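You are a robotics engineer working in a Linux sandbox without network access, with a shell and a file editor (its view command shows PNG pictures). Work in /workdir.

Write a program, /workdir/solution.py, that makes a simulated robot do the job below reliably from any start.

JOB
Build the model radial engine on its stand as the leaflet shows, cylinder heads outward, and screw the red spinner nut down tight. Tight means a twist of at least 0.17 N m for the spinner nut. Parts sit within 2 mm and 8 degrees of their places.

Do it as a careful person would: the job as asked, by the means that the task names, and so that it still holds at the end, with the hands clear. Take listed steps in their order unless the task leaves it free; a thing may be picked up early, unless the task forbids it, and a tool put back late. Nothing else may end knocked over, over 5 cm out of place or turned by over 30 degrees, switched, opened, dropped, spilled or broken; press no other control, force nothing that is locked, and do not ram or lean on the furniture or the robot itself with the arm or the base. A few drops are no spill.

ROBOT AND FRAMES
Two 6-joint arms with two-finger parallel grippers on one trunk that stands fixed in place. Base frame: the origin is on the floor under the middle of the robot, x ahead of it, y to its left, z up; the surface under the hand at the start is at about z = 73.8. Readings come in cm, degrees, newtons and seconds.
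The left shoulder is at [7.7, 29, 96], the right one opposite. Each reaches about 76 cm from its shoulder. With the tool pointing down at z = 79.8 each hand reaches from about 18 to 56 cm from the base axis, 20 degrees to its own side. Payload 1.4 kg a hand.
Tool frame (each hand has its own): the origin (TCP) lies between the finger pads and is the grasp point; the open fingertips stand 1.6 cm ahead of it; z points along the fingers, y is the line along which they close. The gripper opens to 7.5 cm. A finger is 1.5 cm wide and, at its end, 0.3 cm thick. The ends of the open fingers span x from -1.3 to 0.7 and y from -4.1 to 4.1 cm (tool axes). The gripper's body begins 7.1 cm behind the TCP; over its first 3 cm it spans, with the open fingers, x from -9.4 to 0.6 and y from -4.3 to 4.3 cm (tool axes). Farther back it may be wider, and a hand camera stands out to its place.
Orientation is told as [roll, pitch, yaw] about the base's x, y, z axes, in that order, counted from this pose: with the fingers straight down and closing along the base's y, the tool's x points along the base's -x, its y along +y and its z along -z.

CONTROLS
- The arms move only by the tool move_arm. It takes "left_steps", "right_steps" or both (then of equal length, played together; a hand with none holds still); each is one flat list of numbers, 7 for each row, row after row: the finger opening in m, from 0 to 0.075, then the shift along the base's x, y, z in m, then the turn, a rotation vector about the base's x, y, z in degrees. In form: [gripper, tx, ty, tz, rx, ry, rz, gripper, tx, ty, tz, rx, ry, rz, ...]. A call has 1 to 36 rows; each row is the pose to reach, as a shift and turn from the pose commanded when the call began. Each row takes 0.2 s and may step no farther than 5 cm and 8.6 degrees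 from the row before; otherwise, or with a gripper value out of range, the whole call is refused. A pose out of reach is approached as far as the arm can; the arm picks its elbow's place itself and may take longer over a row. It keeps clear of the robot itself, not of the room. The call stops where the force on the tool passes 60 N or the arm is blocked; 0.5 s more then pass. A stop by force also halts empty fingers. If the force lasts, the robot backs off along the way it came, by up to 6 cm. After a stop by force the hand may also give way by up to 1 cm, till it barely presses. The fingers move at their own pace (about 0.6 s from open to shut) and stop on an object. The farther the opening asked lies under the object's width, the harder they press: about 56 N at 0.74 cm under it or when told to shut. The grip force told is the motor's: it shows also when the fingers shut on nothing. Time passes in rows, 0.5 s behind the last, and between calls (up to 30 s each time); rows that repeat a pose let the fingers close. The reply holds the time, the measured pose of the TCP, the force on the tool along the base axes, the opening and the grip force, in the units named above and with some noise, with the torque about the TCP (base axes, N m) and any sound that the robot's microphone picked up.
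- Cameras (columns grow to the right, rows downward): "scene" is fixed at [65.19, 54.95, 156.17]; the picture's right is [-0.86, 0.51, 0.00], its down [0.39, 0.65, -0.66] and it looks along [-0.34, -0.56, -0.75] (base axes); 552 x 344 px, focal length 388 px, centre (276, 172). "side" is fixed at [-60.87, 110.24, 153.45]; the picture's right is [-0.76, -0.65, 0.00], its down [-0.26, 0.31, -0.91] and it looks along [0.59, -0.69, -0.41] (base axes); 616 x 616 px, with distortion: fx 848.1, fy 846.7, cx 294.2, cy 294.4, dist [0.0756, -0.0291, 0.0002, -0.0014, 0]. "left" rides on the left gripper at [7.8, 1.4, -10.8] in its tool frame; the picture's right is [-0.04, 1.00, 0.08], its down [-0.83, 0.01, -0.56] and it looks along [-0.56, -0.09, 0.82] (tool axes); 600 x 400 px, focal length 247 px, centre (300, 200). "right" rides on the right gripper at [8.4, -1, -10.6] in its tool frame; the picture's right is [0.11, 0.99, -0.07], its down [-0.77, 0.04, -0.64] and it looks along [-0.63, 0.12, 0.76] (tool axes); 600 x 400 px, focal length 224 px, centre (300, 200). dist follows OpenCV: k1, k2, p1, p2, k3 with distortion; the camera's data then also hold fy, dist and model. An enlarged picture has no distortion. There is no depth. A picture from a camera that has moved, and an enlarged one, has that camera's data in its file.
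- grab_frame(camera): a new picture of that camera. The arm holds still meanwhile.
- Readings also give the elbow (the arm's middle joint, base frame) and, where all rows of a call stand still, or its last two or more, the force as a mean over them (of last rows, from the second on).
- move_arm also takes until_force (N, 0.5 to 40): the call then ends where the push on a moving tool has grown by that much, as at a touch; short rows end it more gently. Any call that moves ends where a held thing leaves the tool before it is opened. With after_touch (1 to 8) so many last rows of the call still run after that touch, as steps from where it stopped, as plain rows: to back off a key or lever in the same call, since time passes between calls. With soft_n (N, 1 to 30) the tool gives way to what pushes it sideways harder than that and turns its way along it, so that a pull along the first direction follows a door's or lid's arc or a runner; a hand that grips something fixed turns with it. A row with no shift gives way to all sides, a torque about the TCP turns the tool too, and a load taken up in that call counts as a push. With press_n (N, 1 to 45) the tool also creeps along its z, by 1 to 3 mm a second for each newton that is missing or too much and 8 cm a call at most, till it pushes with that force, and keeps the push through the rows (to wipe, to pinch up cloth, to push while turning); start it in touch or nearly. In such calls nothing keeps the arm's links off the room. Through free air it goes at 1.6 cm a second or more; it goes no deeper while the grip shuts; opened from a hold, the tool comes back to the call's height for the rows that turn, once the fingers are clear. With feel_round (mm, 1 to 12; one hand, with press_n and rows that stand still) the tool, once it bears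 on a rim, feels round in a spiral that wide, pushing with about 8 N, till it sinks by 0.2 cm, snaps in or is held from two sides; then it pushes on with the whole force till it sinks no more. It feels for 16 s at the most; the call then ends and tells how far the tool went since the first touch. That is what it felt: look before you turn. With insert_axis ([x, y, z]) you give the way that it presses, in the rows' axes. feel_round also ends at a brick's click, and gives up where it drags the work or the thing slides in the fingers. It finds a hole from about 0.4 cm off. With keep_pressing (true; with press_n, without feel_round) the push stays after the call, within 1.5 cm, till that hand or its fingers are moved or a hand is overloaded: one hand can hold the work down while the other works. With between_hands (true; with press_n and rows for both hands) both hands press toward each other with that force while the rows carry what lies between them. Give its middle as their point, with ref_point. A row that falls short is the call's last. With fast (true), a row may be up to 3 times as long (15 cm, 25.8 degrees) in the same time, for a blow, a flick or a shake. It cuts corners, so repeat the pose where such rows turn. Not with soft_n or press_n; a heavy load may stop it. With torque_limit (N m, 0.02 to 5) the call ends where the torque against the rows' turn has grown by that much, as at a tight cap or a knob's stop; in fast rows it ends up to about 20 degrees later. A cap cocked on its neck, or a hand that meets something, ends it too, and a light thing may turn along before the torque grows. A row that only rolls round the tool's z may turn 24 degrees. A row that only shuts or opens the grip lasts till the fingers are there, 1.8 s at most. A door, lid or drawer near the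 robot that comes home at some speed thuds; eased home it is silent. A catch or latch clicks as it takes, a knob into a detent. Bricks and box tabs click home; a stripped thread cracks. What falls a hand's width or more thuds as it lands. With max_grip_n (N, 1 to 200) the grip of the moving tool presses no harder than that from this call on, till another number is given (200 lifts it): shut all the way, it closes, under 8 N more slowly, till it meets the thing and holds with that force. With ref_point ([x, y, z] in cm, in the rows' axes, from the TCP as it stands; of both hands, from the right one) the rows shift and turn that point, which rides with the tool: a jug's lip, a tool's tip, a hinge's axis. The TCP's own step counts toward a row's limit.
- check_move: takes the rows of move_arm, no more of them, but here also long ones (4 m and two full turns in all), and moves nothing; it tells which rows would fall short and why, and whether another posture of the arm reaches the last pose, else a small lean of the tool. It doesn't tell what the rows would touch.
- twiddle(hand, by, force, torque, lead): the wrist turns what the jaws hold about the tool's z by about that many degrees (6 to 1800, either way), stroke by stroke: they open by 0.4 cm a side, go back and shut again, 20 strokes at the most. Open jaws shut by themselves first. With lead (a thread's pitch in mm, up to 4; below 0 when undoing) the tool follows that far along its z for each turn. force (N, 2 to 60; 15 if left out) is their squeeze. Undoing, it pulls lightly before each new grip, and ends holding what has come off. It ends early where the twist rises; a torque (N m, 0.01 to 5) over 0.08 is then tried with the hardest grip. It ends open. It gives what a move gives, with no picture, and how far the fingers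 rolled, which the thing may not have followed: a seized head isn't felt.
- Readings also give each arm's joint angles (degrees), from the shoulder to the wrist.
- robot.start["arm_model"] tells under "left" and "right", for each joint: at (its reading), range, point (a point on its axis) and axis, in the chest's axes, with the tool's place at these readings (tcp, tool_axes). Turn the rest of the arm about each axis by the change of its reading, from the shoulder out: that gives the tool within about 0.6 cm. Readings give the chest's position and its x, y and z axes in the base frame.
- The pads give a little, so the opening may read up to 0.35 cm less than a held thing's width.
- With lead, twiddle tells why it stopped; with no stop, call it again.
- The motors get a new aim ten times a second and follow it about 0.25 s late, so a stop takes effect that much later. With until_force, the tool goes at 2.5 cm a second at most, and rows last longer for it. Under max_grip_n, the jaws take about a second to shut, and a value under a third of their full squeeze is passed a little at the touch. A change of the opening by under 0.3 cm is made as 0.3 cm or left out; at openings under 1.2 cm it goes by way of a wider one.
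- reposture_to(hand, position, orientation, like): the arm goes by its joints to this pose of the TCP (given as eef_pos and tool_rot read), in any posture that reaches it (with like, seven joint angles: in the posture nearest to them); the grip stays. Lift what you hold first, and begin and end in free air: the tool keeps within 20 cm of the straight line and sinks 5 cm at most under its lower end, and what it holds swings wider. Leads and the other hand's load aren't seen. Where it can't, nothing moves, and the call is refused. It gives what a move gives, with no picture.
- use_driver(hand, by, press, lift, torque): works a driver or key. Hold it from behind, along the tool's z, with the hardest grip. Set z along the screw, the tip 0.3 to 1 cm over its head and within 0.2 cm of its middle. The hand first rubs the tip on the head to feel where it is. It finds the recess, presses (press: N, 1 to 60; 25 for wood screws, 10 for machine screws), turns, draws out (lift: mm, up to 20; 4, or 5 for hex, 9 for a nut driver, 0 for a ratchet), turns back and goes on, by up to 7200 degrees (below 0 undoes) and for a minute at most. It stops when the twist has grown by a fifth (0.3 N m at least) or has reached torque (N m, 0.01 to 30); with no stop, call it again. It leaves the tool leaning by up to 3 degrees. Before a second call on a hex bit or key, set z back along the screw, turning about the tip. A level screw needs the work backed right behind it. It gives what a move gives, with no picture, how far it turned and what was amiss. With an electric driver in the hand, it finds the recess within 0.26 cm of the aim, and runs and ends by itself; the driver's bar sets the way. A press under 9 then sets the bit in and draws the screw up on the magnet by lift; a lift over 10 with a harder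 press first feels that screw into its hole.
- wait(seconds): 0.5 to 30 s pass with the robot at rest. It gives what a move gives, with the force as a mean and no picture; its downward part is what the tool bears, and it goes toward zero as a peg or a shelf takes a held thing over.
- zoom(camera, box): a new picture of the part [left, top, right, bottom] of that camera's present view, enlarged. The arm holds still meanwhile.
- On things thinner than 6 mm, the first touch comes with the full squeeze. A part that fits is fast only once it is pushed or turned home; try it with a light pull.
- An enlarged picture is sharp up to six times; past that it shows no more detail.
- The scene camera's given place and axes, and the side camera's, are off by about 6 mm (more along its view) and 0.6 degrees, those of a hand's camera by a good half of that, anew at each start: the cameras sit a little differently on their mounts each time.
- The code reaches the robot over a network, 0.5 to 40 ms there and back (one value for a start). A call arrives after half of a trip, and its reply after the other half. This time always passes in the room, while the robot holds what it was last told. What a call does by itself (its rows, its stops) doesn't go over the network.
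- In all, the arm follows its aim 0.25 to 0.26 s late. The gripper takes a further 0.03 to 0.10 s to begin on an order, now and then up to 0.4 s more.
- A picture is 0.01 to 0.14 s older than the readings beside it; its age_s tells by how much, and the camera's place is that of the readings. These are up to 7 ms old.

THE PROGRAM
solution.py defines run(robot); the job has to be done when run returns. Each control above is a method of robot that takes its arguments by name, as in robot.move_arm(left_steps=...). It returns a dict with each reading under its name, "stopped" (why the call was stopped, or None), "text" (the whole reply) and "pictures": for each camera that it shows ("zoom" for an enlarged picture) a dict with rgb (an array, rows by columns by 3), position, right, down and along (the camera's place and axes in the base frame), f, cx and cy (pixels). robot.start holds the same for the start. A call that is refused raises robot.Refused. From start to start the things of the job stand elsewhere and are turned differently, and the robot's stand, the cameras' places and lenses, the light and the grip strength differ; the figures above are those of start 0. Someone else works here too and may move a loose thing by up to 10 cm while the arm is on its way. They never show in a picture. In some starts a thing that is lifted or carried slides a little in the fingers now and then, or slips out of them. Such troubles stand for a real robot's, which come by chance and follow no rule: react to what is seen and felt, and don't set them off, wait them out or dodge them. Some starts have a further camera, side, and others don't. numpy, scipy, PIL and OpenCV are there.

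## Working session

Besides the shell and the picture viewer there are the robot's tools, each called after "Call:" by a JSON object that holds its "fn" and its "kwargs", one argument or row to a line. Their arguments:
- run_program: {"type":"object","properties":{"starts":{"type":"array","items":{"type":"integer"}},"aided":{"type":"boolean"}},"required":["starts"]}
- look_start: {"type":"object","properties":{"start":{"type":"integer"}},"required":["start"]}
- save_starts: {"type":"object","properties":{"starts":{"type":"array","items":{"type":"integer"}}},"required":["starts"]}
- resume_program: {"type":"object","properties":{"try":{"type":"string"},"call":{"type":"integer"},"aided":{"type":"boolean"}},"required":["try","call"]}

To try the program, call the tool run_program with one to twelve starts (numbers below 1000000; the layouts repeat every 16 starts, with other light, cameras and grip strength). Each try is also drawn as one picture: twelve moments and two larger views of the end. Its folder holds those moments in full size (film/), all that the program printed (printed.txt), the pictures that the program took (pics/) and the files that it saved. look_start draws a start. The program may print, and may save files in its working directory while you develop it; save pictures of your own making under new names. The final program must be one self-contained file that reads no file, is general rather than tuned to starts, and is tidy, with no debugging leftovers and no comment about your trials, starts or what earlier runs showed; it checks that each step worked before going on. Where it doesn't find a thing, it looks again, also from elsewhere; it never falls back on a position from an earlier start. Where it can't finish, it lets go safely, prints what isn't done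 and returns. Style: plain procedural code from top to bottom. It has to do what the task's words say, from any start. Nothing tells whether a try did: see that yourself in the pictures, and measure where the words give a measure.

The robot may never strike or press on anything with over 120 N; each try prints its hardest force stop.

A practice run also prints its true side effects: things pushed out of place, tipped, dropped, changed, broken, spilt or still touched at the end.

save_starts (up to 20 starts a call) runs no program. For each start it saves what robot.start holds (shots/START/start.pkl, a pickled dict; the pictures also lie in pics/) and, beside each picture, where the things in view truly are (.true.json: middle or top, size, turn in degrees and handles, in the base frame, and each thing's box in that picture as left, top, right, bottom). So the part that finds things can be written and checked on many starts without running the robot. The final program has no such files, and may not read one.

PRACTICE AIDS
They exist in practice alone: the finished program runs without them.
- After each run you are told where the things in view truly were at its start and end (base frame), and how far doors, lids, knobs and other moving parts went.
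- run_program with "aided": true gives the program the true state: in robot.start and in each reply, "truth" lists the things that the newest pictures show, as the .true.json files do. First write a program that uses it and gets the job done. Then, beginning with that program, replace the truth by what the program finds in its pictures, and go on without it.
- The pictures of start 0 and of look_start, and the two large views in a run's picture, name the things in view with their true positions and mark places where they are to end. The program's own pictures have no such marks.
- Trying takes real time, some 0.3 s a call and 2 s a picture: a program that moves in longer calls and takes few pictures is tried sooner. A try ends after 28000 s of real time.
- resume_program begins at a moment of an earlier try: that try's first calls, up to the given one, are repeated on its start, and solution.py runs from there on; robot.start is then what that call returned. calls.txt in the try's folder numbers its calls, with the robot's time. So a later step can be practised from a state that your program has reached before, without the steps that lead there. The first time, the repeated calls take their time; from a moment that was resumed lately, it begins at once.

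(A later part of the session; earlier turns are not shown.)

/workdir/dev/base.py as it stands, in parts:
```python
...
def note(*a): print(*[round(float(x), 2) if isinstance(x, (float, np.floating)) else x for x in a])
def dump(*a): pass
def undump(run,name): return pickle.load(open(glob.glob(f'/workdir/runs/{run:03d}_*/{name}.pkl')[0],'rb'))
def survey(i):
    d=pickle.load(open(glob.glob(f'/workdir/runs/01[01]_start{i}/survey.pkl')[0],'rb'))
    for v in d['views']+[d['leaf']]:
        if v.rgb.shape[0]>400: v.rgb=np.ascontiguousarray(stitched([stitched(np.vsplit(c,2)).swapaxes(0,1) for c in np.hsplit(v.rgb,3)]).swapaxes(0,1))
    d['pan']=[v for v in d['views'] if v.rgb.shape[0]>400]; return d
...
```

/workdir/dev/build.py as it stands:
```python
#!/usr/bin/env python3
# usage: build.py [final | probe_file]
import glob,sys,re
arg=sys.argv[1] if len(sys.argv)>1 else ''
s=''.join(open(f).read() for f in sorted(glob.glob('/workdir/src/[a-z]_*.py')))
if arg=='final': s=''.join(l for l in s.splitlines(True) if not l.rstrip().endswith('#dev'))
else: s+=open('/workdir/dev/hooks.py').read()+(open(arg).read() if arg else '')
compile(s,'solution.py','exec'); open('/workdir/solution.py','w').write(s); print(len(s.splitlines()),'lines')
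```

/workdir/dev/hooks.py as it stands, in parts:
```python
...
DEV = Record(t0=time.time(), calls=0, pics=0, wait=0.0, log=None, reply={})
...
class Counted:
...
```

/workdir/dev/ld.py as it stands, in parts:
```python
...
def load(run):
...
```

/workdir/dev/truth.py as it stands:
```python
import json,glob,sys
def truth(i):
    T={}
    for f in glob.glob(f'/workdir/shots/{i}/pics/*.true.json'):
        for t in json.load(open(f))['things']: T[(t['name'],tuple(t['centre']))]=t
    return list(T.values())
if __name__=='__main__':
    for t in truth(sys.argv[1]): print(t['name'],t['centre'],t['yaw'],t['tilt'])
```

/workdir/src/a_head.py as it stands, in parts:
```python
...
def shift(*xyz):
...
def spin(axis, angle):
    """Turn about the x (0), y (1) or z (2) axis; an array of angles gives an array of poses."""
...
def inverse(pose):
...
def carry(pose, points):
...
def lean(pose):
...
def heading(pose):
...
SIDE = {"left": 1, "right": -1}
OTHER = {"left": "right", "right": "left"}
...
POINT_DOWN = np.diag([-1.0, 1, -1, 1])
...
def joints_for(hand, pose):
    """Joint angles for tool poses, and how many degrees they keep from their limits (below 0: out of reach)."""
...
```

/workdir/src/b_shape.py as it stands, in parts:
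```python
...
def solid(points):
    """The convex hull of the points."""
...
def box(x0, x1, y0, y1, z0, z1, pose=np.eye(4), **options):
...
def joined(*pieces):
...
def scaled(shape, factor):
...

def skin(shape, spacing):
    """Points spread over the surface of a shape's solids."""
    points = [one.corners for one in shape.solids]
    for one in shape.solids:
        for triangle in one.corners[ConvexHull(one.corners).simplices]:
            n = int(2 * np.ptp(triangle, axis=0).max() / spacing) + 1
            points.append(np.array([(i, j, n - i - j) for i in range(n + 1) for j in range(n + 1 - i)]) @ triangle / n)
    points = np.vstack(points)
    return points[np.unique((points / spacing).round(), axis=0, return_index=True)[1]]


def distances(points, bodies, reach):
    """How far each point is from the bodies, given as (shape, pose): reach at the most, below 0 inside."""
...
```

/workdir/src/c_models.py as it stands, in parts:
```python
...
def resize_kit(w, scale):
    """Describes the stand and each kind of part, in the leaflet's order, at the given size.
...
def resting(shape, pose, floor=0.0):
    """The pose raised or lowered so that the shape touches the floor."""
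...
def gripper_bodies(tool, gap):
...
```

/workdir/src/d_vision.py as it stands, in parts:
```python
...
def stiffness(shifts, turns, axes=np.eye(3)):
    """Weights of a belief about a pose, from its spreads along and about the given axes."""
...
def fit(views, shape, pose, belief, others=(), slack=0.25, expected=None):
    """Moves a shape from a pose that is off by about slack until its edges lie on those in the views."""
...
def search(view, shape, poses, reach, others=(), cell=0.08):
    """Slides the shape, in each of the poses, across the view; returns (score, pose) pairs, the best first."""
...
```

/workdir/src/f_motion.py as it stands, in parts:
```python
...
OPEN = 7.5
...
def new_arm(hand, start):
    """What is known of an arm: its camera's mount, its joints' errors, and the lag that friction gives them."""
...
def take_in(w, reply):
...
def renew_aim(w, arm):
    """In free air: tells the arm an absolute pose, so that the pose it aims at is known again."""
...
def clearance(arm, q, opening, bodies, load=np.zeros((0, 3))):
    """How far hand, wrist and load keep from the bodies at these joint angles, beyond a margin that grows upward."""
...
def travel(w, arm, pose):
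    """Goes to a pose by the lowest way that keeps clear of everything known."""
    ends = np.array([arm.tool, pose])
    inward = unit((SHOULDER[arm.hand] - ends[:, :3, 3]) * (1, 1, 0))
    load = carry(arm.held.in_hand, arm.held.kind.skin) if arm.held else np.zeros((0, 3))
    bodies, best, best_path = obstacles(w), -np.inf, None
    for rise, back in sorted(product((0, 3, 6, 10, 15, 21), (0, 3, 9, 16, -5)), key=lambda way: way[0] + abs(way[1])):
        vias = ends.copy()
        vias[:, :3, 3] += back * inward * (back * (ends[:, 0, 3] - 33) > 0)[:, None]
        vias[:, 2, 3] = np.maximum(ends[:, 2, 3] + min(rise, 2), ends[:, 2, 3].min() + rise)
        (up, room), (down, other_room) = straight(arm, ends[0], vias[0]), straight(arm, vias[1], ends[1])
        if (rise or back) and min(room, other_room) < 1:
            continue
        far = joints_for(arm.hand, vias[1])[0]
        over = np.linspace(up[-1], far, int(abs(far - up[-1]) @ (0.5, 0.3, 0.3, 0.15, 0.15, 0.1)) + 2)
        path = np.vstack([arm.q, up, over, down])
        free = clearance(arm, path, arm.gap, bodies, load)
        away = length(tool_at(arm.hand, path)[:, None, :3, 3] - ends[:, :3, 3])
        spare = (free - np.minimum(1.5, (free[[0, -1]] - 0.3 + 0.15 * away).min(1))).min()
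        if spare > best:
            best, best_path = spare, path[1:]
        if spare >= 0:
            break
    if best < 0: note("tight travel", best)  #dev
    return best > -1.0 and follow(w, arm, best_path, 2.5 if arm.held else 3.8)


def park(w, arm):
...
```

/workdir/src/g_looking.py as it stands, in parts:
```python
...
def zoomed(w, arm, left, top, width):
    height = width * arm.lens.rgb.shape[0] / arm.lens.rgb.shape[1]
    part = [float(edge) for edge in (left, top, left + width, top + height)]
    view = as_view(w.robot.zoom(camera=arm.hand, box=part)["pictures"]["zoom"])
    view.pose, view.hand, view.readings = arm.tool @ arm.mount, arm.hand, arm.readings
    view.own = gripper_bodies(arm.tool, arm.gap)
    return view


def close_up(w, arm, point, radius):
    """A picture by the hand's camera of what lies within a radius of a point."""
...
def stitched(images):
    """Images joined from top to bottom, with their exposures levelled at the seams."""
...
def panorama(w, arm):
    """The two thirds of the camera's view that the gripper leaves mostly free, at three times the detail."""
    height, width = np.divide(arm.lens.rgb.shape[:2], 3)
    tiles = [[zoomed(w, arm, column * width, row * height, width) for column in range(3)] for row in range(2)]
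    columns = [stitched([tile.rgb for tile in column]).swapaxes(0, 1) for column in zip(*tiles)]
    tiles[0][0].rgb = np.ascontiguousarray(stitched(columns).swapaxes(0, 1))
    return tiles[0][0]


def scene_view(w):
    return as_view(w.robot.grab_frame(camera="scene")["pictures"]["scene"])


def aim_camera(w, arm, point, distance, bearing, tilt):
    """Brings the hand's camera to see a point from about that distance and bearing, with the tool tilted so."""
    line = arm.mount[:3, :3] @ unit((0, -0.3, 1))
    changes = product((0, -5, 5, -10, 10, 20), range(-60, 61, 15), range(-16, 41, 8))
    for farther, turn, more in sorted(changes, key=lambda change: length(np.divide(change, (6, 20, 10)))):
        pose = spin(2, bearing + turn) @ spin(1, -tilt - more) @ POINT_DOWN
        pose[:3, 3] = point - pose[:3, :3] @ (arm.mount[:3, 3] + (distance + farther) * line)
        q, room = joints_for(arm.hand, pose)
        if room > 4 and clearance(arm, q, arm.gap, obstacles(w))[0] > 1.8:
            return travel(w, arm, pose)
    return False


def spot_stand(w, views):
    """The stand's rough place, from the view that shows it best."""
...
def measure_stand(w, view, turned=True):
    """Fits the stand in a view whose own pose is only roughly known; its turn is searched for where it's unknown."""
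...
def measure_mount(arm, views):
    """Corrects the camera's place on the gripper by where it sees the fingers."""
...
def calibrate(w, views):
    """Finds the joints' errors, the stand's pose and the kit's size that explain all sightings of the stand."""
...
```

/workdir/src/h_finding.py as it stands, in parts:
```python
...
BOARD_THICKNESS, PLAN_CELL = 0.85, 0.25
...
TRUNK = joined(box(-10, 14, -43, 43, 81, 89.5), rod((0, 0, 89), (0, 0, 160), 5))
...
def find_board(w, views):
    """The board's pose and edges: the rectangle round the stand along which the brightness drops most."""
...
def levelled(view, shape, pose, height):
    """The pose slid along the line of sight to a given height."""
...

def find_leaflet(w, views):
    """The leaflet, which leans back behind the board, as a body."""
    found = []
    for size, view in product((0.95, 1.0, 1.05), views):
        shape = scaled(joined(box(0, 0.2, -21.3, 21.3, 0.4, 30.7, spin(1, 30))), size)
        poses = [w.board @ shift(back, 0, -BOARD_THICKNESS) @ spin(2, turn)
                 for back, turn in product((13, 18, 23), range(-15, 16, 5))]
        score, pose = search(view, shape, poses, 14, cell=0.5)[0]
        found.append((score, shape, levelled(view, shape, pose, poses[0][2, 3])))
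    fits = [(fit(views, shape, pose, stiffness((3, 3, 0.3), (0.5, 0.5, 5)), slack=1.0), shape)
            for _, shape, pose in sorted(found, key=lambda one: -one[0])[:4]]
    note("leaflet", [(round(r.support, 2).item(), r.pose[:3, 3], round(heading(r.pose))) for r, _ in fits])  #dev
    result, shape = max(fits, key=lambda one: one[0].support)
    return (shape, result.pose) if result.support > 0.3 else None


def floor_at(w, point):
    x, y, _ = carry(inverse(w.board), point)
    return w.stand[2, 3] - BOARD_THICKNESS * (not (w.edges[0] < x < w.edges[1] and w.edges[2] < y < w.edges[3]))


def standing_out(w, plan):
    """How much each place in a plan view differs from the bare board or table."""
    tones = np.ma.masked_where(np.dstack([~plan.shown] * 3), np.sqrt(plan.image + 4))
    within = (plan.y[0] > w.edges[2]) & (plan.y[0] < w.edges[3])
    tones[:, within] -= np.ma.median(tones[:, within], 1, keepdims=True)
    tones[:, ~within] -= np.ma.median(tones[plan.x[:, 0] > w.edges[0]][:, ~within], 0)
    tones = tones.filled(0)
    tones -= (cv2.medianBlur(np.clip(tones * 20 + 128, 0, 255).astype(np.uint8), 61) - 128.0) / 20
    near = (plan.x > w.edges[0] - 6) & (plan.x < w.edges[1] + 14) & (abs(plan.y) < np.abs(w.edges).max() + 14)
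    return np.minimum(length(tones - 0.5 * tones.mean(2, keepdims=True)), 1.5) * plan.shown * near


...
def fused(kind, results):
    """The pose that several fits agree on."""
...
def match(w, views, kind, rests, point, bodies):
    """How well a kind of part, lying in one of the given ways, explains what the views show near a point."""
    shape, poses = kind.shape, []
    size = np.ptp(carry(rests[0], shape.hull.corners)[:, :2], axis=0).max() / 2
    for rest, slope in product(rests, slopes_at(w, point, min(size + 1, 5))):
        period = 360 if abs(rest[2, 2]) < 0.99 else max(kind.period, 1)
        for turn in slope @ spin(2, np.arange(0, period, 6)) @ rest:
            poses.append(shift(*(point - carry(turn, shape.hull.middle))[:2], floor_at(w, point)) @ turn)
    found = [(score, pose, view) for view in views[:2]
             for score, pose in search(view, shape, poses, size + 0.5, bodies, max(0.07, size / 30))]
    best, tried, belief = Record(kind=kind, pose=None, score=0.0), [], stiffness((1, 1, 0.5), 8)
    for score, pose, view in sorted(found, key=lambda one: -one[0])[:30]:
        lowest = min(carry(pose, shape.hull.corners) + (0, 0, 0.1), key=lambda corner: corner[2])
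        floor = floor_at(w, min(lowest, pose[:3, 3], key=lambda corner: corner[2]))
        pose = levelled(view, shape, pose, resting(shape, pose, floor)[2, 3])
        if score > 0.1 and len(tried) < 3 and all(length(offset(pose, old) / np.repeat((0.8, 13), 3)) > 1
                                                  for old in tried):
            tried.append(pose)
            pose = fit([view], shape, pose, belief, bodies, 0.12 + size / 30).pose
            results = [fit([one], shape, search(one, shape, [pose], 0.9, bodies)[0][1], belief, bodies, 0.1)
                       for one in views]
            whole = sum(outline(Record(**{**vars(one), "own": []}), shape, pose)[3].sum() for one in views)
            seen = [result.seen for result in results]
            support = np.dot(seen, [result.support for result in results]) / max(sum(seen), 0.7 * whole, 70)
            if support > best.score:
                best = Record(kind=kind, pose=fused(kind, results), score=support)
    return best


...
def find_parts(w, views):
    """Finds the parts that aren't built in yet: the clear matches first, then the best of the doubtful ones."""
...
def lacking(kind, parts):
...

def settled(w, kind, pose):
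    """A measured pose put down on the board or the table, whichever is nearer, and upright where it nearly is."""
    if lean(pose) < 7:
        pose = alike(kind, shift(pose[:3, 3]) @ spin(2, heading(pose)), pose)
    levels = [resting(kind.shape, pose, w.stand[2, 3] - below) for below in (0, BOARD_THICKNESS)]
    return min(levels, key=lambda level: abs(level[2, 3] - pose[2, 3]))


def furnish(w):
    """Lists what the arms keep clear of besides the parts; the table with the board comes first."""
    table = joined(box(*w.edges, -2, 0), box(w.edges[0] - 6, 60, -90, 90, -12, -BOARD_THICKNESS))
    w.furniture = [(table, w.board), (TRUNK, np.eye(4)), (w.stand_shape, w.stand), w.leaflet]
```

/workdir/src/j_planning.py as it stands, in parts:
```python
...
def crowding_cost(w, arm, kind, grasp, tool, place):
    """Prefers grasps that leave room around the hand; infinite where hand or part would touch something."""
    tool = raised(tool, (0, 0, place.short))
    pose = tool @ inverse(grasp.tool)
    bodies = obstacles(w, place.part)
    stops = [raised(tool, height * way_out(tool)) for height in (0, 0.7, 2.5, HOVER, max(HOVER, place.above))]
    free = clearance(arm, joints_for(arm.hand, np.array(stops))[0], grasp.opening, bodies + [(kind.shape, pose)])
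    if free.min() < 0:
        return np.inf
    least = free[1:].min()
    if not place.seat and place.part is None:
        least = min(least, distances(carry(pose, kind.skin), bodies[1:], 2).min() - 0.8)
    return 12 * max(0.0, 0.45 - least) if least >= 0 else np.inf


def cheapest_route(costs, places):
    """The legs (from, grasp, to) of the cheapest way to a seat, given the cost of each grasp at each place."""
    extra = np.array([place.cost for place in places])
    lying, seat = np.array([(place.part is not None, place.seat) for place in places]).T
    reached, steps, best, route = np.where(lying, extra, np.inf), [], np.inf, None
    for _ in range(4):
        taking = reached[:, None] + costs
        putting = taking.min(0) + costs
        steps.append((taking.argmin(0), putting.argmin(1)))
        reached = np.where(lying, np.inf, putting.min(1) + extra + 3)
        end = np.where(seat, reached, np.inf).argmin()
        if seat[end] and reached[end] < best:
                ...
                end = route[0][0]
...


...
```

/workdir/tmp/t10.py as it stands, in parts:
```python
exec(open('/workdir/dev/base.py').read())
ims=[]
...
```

View /workdir/tmp/m.png

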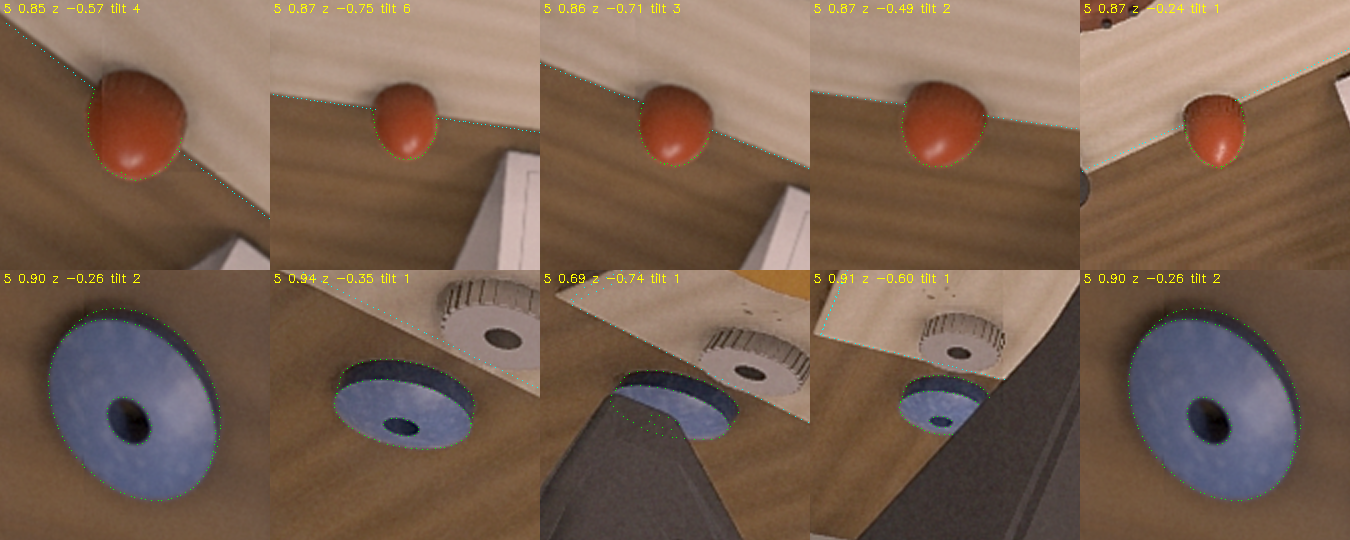

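```bash
cd /workdir && python3 - <<'E'
s=open('src/h_finding.py').read()
a=s.index("def settled("); b=s.index("def furnish")
s=s[:a]+s[b:]
s=s.replace('''def standing_out(''','''def settled(w, view, shape, pose):
    """A pose slid along the line of sight until the shape lies on the board or, beside or over its edge, the table."""
    if lean(pose) < 7:
        pose = shift(pose[:3, 3]) @ spin(2, heading(pose))
    pose = levelled(view, shape, pose, resting(shape, pose, w.stand[2, 3])[2, 3])
    corners = carry(pose, shape.hull.corners)
    support = corners[corners[:, 2].argmin()] if 1 < lean(pose) < 30 else carry(pose, shape.hull.middle)
    return levelled(view, shape, pose, resting(shape, pose, floor_at(w, support))[2, 3])


def standing_out(''')
a=s.index("        lowest = min(carry"); b=s.index("        if score > 0.1 and len(tried)")
s=s[:a]+"        pose = settled(w, view, shape, pose)\n"+s[b:]
s=s.replace("best = Record(kind=kind, pose=fused(kind, results), score=support)","best = Record(kind=kind, pose=settled(w, views[0], shape, fused(kind, results)), score=support)")
a=s.index("def find_leaflet"); b=s.index("def floor_at")
s=s[:a]+'''def find_leaflet(w, views):
    """The leaflet, which leans back behind the board, as a body."""
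    views = [Record(rgb=cv2.resize(view.rgb, None, fx=0.25, fy=0.25, interpolation=cv2.INTER_AREA), pose=view.pose,
                    f=view.f / 4, centre=(view.centre + 0.5) / 4 - 0.5, own=view.own) for view in views]
    shapes = [scaled(joined(box(0, 0.2, -21.3, 21.3, 0.4, 30.7, spin(1, 30))), size) for size in np.arange(0.94, 1.07, 0.02)]
    poses = [w.board @ shift(back, 0, -BOARD_THICKNESS) @ spin(2, turn)
             for back, turn in product((13, 18, 23), range(-15, 16, 5))]
    found, belief = [], stiffness((3, 3, 0.3), (0.5, 0.5, 5))
    for shape, view in product(shapes[1::2], views):
        score, pose = search(view, shape, poses, 14, cell=0.5)[0]
        found.append((score, shape, levelled(view, shape, pose, poses[0][2, 3])))
    first = max([fit(views, shape, pose, belief, slack=1.0) for _, shape, pose in sorted(found, key=lambda one: -one[0])[:4]],
                key=lambda one: one.support)
    result, shape = max([(fit(views, shape, first.pose, belief, slack=1.0), shape) for shape in shapes],
                        key=lambda one: one[0].support)
    note("leaflet", first.support, result.support, carry(inverse(w.board), result.pose[:3, 3]))  #dev
    return (shape, result.pose) if result.support > 0.4 else None


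'''+s[b:]
s=s[:s.index("def furnish")].rstrip()+"\n"
open('src/h_finding.py','w').write(s)

s=open('src/j_planning.py').read()
a=s.index("    free = clearance(arm, joints_for(arm.hand, np.array(stops))"); b=s.index("def cheapest_route")
s=s[:a]+'''    q = joints_for(arm.hand, np.array(stops))[0]
    free = clearance(arm, q, grasp.opening, bodies)
    if min(free.min(), clearance(arm, q[:3], grasp.opening, [(kind.shape, pose)]).min()) < 0:
        return np.inf
    least = free[1:].min()
    if not place.seat and place.part is None:
        least = min(least, distances(carry(pose, kind.skin), bodies[1:], 2).min() - 0.8)
    return 6 * max(0.0, 0.75 - least) if least >= 0 else np.inf


'''+s[b:]
open('src/j_planning.py','w').write(s)

s=open('src/b_shape.py').read()
s=s.replace('''def skin(''','''def moved(shape, pose):
    edges = np.c_[carry(pose, shape.edges[:, :3]), (shape.edges[:, 3:12].reshape(-1, 3) @ pose[:3, :3].T).reshape(-1, 9),
                  shape.edges[:, 12]]
    return Record(edges=edges, solids=[solid(carry(pose, one.corners)) for one in shape.solids])


def skin(''')
open('src/b_shape.py','w').write(s)
E
cat > src/i_survey.py <<'E'


# ---------------------------------------------------------------- looking round

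# Viewpoints: the point looked at (ahead of the stand and toward the arm's side), distance, bearing and tilt.
STAND_VIEWS = [(0, 0, 32, -80, 20), (0, 0, 30, -25, 25), (0, 0, 34, 25, 25)]
BOARD_VIEWS = [(-3, 22, 48, 0, 0), (-3, 8, 48, -55, 10), (-3, -8, 46, 15, 5)]
FURTHER_VIEWS = [(-14, 32, 36, 0, -5), (4, 36, 38, 10, 15), (6, 14, 34, -35, 15), (-15, 6, 34, -50, -5)]


def take_views(w, viewpoints):
    """Pictures by both hands: close ones of the stand, wide ones of anything else."""
    views = []
    for arm in w.arms.values():
        side = SIDE[arm.hand]
        park(w, w.arms[OTHER[arm.hand]])
        arm.opening = OPEN
        for ahead, aside, distance, bearing, tilt in viewpoints:
            point = w.stand[:3, 3] + (ahead, side * aside, 0 if aside else 3)
            if aim_camera(w, arm, point, distance, side * bearing, tilt):
                views.append(panorama(w, arm) if aside else close_up(w, arm, point, 14))
    return views


def find_stand(w):
    """Looks over the table from on high until the stand shows, and returns the pictures."""
    views = []
    for bearing in (20, 45, -5):
        for arm in w.arms.values():
            side = SIDE[arm.hand]
            travel(w, arm, shift(32, 24 * side, 110) @ spin(2, -bearing * side) @ spin(1, -20) @ POINT_DOWN)
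            views.append(panorama(w, arm))
        w.stand = spot_stand(w, views[-2:])
        if w.stand is not None:
            result = max([measure_stand(w, view, turned=False) for view in views[-2:]], key=lambda one: one.support)
            if result.support > 0.6:
                w.stand = shift(result.pose[:3, 3]) @ spin(2, heading(result.pose))
                return views
    return None


def find_socket(w, views):
    """The pins repeat every 40 degrees; the square socket tells which way the stand is turned."""
    poses = [measure_stand(w, view).pose for view in views]
    supports = [sum(fit([view], w.stand_shape, pose @ turn, stiffness(0.02, 0.1), slack=0.02).support
                    for view, pose in zip(views, poses)) for turn in spin(2, 40 * np.arange(9))]
    note("socket", np.array(supports))  #dev
    w.stand = w.stand @ spin(2, 40 * np.argmax(supports))


def survey(w):
    """Measures robot, stand, board and leaflet, and finds the parts. Until then, all near the table counts as solid."""
    w.furniture = [(joined(box(20, 90, -80, 80, 60, 87)), np.eye(4)), (TRUNK, np.eye(4))]
    views = find_stand(w)
    if views is None:
        return False
    w.furniture.append((joined(box(0, 30, -40, 40, 0, 38)), shift(w.stand[:3, 3] + (9, 0, 0)) @ spin(1, 20)))
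    for viewpoints in (BOARD_VIEWS[:2] + STAND_VIEWS + BOARD_VIEWS[2:], STAND_VIEWS + FURTHER_VIEWS):
        views += take_views(w, viewpoints)
        for arm in w.arms.values():
            measure_mount(arm, [arm.lens] + [view for view in views if view.hand == arm.hand][:3])
        if calibrate(w, views):
            wide = [view for view in views if view.wide]
            find_socket(w, [view for view in views if not view.wide] or wide)
            find_board(w, wide)
            w.leaflet = find_leaflet(w, wide)
            if w.leaflet:
                table = joined(box(*w.edges, -2, 0), box(w.edges[0] - 6, 60, -90, 90, -12, -BOARD_THICKNESS))
                w.furniture = [(table, w.board), (TRUNK, np.eye(4)), (w.stand_shape, w.stand), w.leaflet]
                w.engine, w.loose = w.stand_shape, find_parts(w, wide)
                if any(lacking(kind, w.loose) for kind in w.kinds.values()):
                    w.loose = find_parts(w, wide + take_views(w, FURTHER_VIEWS))
                return True
    return False


def look_again(w):
    """Finds all loose parts anew, from further places where some are missing."""
    views = []
    for viewpoints in (BOARD_VIEWS, FURTHER_VIEWS):
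        views += take_views(w, viewpoints)
        found = find_parts(w, views)
        if not any(lacking(kind, w.built + found) for kind in w.kinds.values()):
            break
    w.loose = found
E
python3 - <<'E'
s=open('/workdir/src/g_looking.py').read()
s=s.replace("    view.own = gripper_bodies(arm.tool, arm.gap)\n","    view.own, view.wide = gripper_bodies(arm.tool, arm.gap), False\n")
s=s.replace("    tiles[0][0].rgb = np.ascontiguousarray(stitched(columns).swapaxes(0, 1))\n","    tiles[0][0].rgb, tiles[0][0].wide = np.ascontiguousarray(stitched(columns).swapaxes(0, 1)), True\n")
a=s.index("def scene_view"); b=s.index("def aim_camera"); s=s[:a]+s[b:]
open('/workdir/src/g_looking.py','w').write(s)
s=open('/workdir/src/f_motion.py').read()
s=s.replace('''    """Goes to a pose by the lowest way that keeps clear of everything known."""
''','''    """Goes to a pose by the lowest way that keeps clear of everything known."""
    if arm.aim is None:
        renew_aim(w, arm)
''').replace("clearance(arm, path, arm.gap, bodies, load)","clearance(arm, path, max(arm.gap, arm.opening), bodies, load)")
open('/workdir/src/f_motion.py','w').write(s)
s=open('/workdir/dev/base.py').read().replace("def survey(i)","def old_survey(i)")
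open('/workdir/dev/base.py','w').write(s)
E
cat > tmp/p5.py <<'E'

def run(robot):
    robot=Counted(robot)
    w=Record(robot=robot,arms={h:new_arm(h,robot.start) for h in SIDE},built=[],loose=[]); resize_kit(w,1); take_in(w,robot.start)
    ok=survey(w)
    for arm in w.arms.values(): park(w,arm)
    note(' '.join(f"{p.kind.name[:3]}{p.score:.2f}" for p in w.loose))
    dump(f'w{DEV.calls}',w)
    import resource
    print(ok,len(w.loose),DEV.calls,round(heading(w.stand)),resource.getrusage(0).ru_maxrss//1000,round(time.process_time()))
E
python3 dev/build.py tmp/p5.py
```

```text
1345 lines
```

Call:
{"fn": "run_program", "kwargs": {
  "starts": [0,2,6],
  "aided": true
}}

```text
start 0: the program ran to its end; ended at 71 s after 73 calls; force stops 0; side effects: none; picture: runs/015_start0/film.png
truly, at the start (base frame, cm): engine stand middle [47.3, -0.6, 77.5], turned -83.0 degrees; model crankshaft middle [45.9, 31.8, 79.3], turned -119.0 degrees; finned cylinder middle [41.4, -35.3, 76.1], turned 159.0 degrees; finned cylinder middle [54.9, -18.3, 76.1], turned -152.0 degrees; finned cylinder middle [43.2, -16.3, 76.1], turned 165.0 degrees; finned cylinder middle [31.5, 25.2, 76.1], turned -41.0 degrees; finned cylinder middle [30.2, -1.3, 76.1], turned -71.0 degrees; finned cylinder middle [49.7, 23.4, 76.1], turned 39.0 degrees; finned cylinder middle [38.6, 34.5, 76.1], turned -8.0 degrees; finned cylinder middle [50.1, -33.8, 76.1], turned 26.0 degrees; finned cylinder middle [56.1, 22.3, 76.1], turned -132.0 degrees; ignition ring middle [61.1, -29.2, 75.2], turned 143.0 degrees; large brass gear middle [49.3, -44.3, 74.9], turned 165.0 degrees; gear cover middle [25.4, 11.7, 75.2], turned 156.0 degrees; small steel gear middle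 [44.2, -24.0, 75.2], turned 95.0 degrees; nose case middle [34.9, -35.7, 75.4], turned 102.0 degrees
truly, at the end (base frame, cm): engine stand middle [47.3, -0.6, 77.5], turned -83.0 degrees; model crankshaft middle [45.9, 31.8, 79.3], turned -119.0 degrees; finned cylinder middle [41.4, -35.3, 76.1], turned 159.0 degrees; finned cylinder middle [54.9, -18.3, 76.1], turned -152.0 degrees; finned cylinder middle [43.2, -16.3, 76.1], turned 165.0 degrees; finned cylinder middle [31.5, 25.2, 76.1], turned -41.0 degrees; finned cylinder middle [30.2, -1.3, 76.1], turned -71.0 degrees; finned cylinder middle [49.7, 23.4, 76.1], turned 39.0 degrees; finned cylinder middle [38.6, 34.5, 76.1], turned -8.0 degrees; finned cylinder middle [50.1, -33.8, 76.1], turned 26.0 degrees; finned cylinder middle [56.1, 22.3, 76.1], turned -132.0 degrees; ignition ring middle [61.1, -29.2, 75.2], turned 143.0 degrees; large brass gear middle [49.3, -44.3, 74.9], turned 165.0 degrees; gear cover middle [25.4, 11.7, 75.2], turned 156.0 degrees; small steel gear middle [44.2, -24.0, 75.2], turned 95.0 degrees; nose case middle [34.9, -35.7, 75.4], turned 102.0 degrees
True 18 73 -84 256 21

start 2: the program ran to its end; ended at 69 s after 73 calls; force stops 0; side effects: none; picture: runs/015_start2/film.png
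truly, at the start (base frame, cm): engine stand middle [42.1, -8.2, 77.6], turned -93.0 degrees; model crankshaft middle [56.3, 21.7, 79.5], turned 123.0 degrees; finned cylinder middle [44.3, -46.0, 76.1], turned 150.0 degrees; finned cylinder middle [28.0, -18.7, 76.1], turned 63.0 degrees; finned cylinder middle [51.0, 28.1, 76.1], turned 173.0 degrees; finned cylinder middle [40.2, 19.5, 76.1], turned 158.0 degrees; finned cylinder middle [21.7, -21.3, 76.1], turned -50.0 degrees; finned cylinder middle [53.8, 12.1, 76.1], turned -94.0 degrees; finned cylinder middle [34.9, 13.0, 76.1], turned -112.0 degrees; finned cylinder middle [45.2, -35.4, 76.1], turned -77.0 degrees; finned cylinder middle [26.0, -8.3, 76.1], turned 10.0 degrees; ignition ring middle [37.0, -30.4, 75.1], turned -106.0 degrees; large brass gear middle [29.5, 1.8, 75.3], turned -146.0 degrees; gear cover middle [31.7, -40.9, 75.3], turned 46.0 degrees; small steel gear middle [21.3, -39.8, 75.2], turned 22.0 degrees; nose case middle [30.3, -26.2, 75.3], turned 127.0 degrees
truly, at the end (base frame, cm): engine stand middle [42.1, -8.2, 77.6], turned -93.0 degrees; model crankshaft middle [56.3, 21.7, 79.5], turned 123.0 degrees; finned cylinder middle [44.3, -46.0, 76.1], turned 150.0 degrees; finned cylinder middle [28.0, -18.7, 76.1], turned 63.0 degrees; finned cylinder middle [51.0, 28.1, 76.1], turned 173.0 degrees; finned cylinder middle [40.2, 19.5, 76.1], turned 158.0 degrees; finned cylinder middle [21.7, -21.3, 76.1], turned -50.0 degrees; finned cylinder middle [53.8, 12.1, 76.1], turned -94.0 degrees; finned cylinder middle [34.9, 13.0, 76.1], turned -112.0 degrees; finned cylinder middle [45.2, -35.4, 76.1], turned -77.0 degrees; finned cylinder middle [26.0, -8.3, 76.1],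 turned 10.0 degrees; ignition ring middle [37.0, -30.4, 75.1], turned -106.0 degrees; large brass gear middle [29.5, 1.8, 75.3], turned -146.0 degrees; gear cover middle [31.7, -40.9, 75.3], turned 46.0 degrees; small steel gear middle [21.3, -39.8, 75.2], turned 22.0 degrees; nose case middle [30.3, -26.2, 75.3], turned 127.0 degrees
True 18 73 -94 256 18

start 6: the program ran to its end; ended at 134 s after 131 calls; force stops 0; side effects: none; picture: runs/015_start6/film.png
truly, at the start (base frame, cm): engine stand middle [56.4, -0.1, 77.9], turned -88.0 degrees; model crankshaft middle [64.2, 31.3, 79.9], turned 93.0 degrees; finned cylinder middle [65.0, -26.7, 76.4], turned 77.0 degrees; finned cylinder middle [41.5, 5.2, 76.4], turned 5.0 degrees; finned cylinder middle [39.7, -1.7, 76.4], turned 172.0 degrees; finned cylinder middle [46.6, 28.1, 76.4], turned 116.0 degrees; finned cylinder middle [34.5, -20.9, 76.0], turned -179.0 degrees; finned cylinder middle [62.7, 25.6, 76.4], turned 168.0 degrees; finned cylinder middle [41.2, 10.0, 76.4], turned -167.0 degrees; finned cylinder middle [61.0, -38.5, 76.4], turned -3.0 degrees; finned cylinder middle [55.2, 13.7, 76.4], turned -151.0 degrees; ignition ring middle [48.9, -17.7, 75.3], turned -72.0 degrees; large brass gear middle [52.0, -31.3, 75.5], turned -69.0 degrees; gear cover middle [36.4, 19.1, 75.2], turned 151.0 degrees; small steel gear middle [42.3, -24.7, 75.4], turned -30.0 degrees; nose case middle [41.0, -32.0, 75.5], turned 137.0 degrees
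truly, at the end (base frame, cm): engine stand middle [56.4, -0.1, 77.9], turned -88.0 degrees; model crankshaft middle [64.2, 31.3, 79.9], turned 93.0 degrees; finned cylinder middle [65.0, -26.7, 76.4], turned 77.0 degrees; finned cylinder middle [41.5, 5.2, 76.4], turned 5.0 degrees; finned cylinder middle [39.7, -1.7, 76.4], turned 172.0 degrees; finned cylinder middle [46.6, 28.1, 76.4], turned 116.0 degrees; finned cylinder middle [34.5, -20.9, 76.0], turned -179.0 degrees; finned cylinder middle [62.7, 25.6, 76.4], turned 168.0 degrees; finned cylinder middle [41.2, 10.0, 76.4], turned -167.0 degrees; finned cylinder middle [61.0, -38.5, 76.4], turned -3.0 degrees; finned cylinder middle [55.2, 13.7, 76.4], turned -151.0 degrees; ignition ring middle [48.9, -17.7, 75.3], turned -72.0 degrees; large brass gear middle [52.0, -31.3, 75.5], turned -69.0 degrees; gear cover middle [36.4, 19.1, 75.2], turned 151.0 degrees; small steel gear middle [42.3, -24.7, 75.4], turned -30.0 degrees; nose case middle [41.0, -32.0, 75.5], turned 137.0 degrees
True 17 131 -88 306 60
```

```bash
cd /workdir && grep -v sighting runs/015_start6/log.txt | cut -c1-330; grep -E "socket|leaflet|tight|STOP" runs/015_start[02]/log.txt | cut -c1-200
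```

```text
[   7s c16 p12] stand spotted 0.36 [55.04 -0.16 77.85]
[  36s c72 p54] mount left [ 0.31  0.25 -0.18 -0.12  0.27 -0.11] 0.92
[  37s c72 p54] mount right [ 0.02 -0.1   0.03  0.18 -0.07  0.15] 0.9
[  38s c72 p54] calibration [ 0.63 -0.33 -3.45 -0.   -0.   -0.32  0.05  0.23  0.1   0.21  1.35  1.67 -0.6   0.    0.04  0.06  0.03  0.03  0.   -0.02  0.    0.01  0.18  0.15  0.11  1.25  1.19  1.47 -0.    0.06  0.03  0.02  0.04
  0.    0.02  0.    0.01] rms 0.45
[  40s c72 p54] socket [5.32 5.23 5.26 5.25 5.23 5.31 5.21 5.38 5.21]
[  42s c72 p54] leaflet 0.58 0.72 [13.4   5.07 -1.97]
[  72s c72 p54]   doubtful [('cylinder', 0.51), ('cylinder', 0.53), ('steel gear', 0.51), ('spacer', 0.67)]
[ 132s c130 p102]   doubtful []
[ 144s c131 p102] cyl0.87 cyl0.86 cyl0.87 cyl0.84 cyl0.86 cyl0.86 cyl0.85 cyl0.83 pro0.93 cra0.83 ign0.92 bra0.79 gea0.90 nos0.95 spi0.90 ste0.74 spa0.73
runs/015_start0/log.txt:[  46s c72 p54] socket [5.21 5.11 5.13 5.15 5.11 5.19 5.1  5.24 5.1 ]
runs/015_start0/log.txt:[  49s c72 p54] leaflet 0.91 0.91 [16.82  0.59 -0.93]
runs/015_start2/log.txt:[  41s c72 p54] socket [5.04 5.08 5.08 5.05 5.14 5.02 5.21 5.03 5.14]
runs/015_start2/log.txt:[  44s c72 p54] leaflet 0.75 0.89 [18.46  5.8  -0.74]
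```

```bash
cd /workdir && python3 - <<'E'
s=open('src/i_survey.py').read()
s=s.replace("            w.leaflet = find_leaflet(w, wide)\n","            w.leaflet = find_leaflet(w, wide)\n            dump('survey', dict(w=w, pan=wide, views=views))  #dev\n")
open('src/i_survey.py','w').write(s)
E
python3 dev/build.py tmp/p5.py; python3 - <<'E'
exec(open('/workdir/dev/base.py').read())
w=pickle.load(open('/workdir/runs/015_start6/w131.pkl','rb'))
print([(p.kind.name[:3],p.pose[:2,3].round().tolist()) for p in w.loose],w.edges)
E
```

```text
1346 lines
[('cyl', [61.0, -39.0]), ('cyl', [62.0, 26.0]), ('cyl', [41.0, 5.0]), ('cyl', [46.0, 28.0]), ('cyl', [55.0, 14.0]), ('cyl', [65.0, -27.0]), ('cyl', [39.0, -2.0]), ('cyl', [34.0, -21.0]), ('pro', [55.0, 32.0]), ('cra', [64.0, 32.0]), ('ign', [48.0, -18.0]), ('bra', [52.0, -31.0]), ('gea', [36.0, 19.0]), ('nos', [41.0, -32.0]), ('spi', [59.0, -28.0]), ('ste', [42.0, -25.0]), ('spa', [43.0, 10.0])] [np.float64(-19.200000000000024), np.float64(11.79999999999987), np.float64(-38.399999999999835), np.float64(39.800000000001276)]
```

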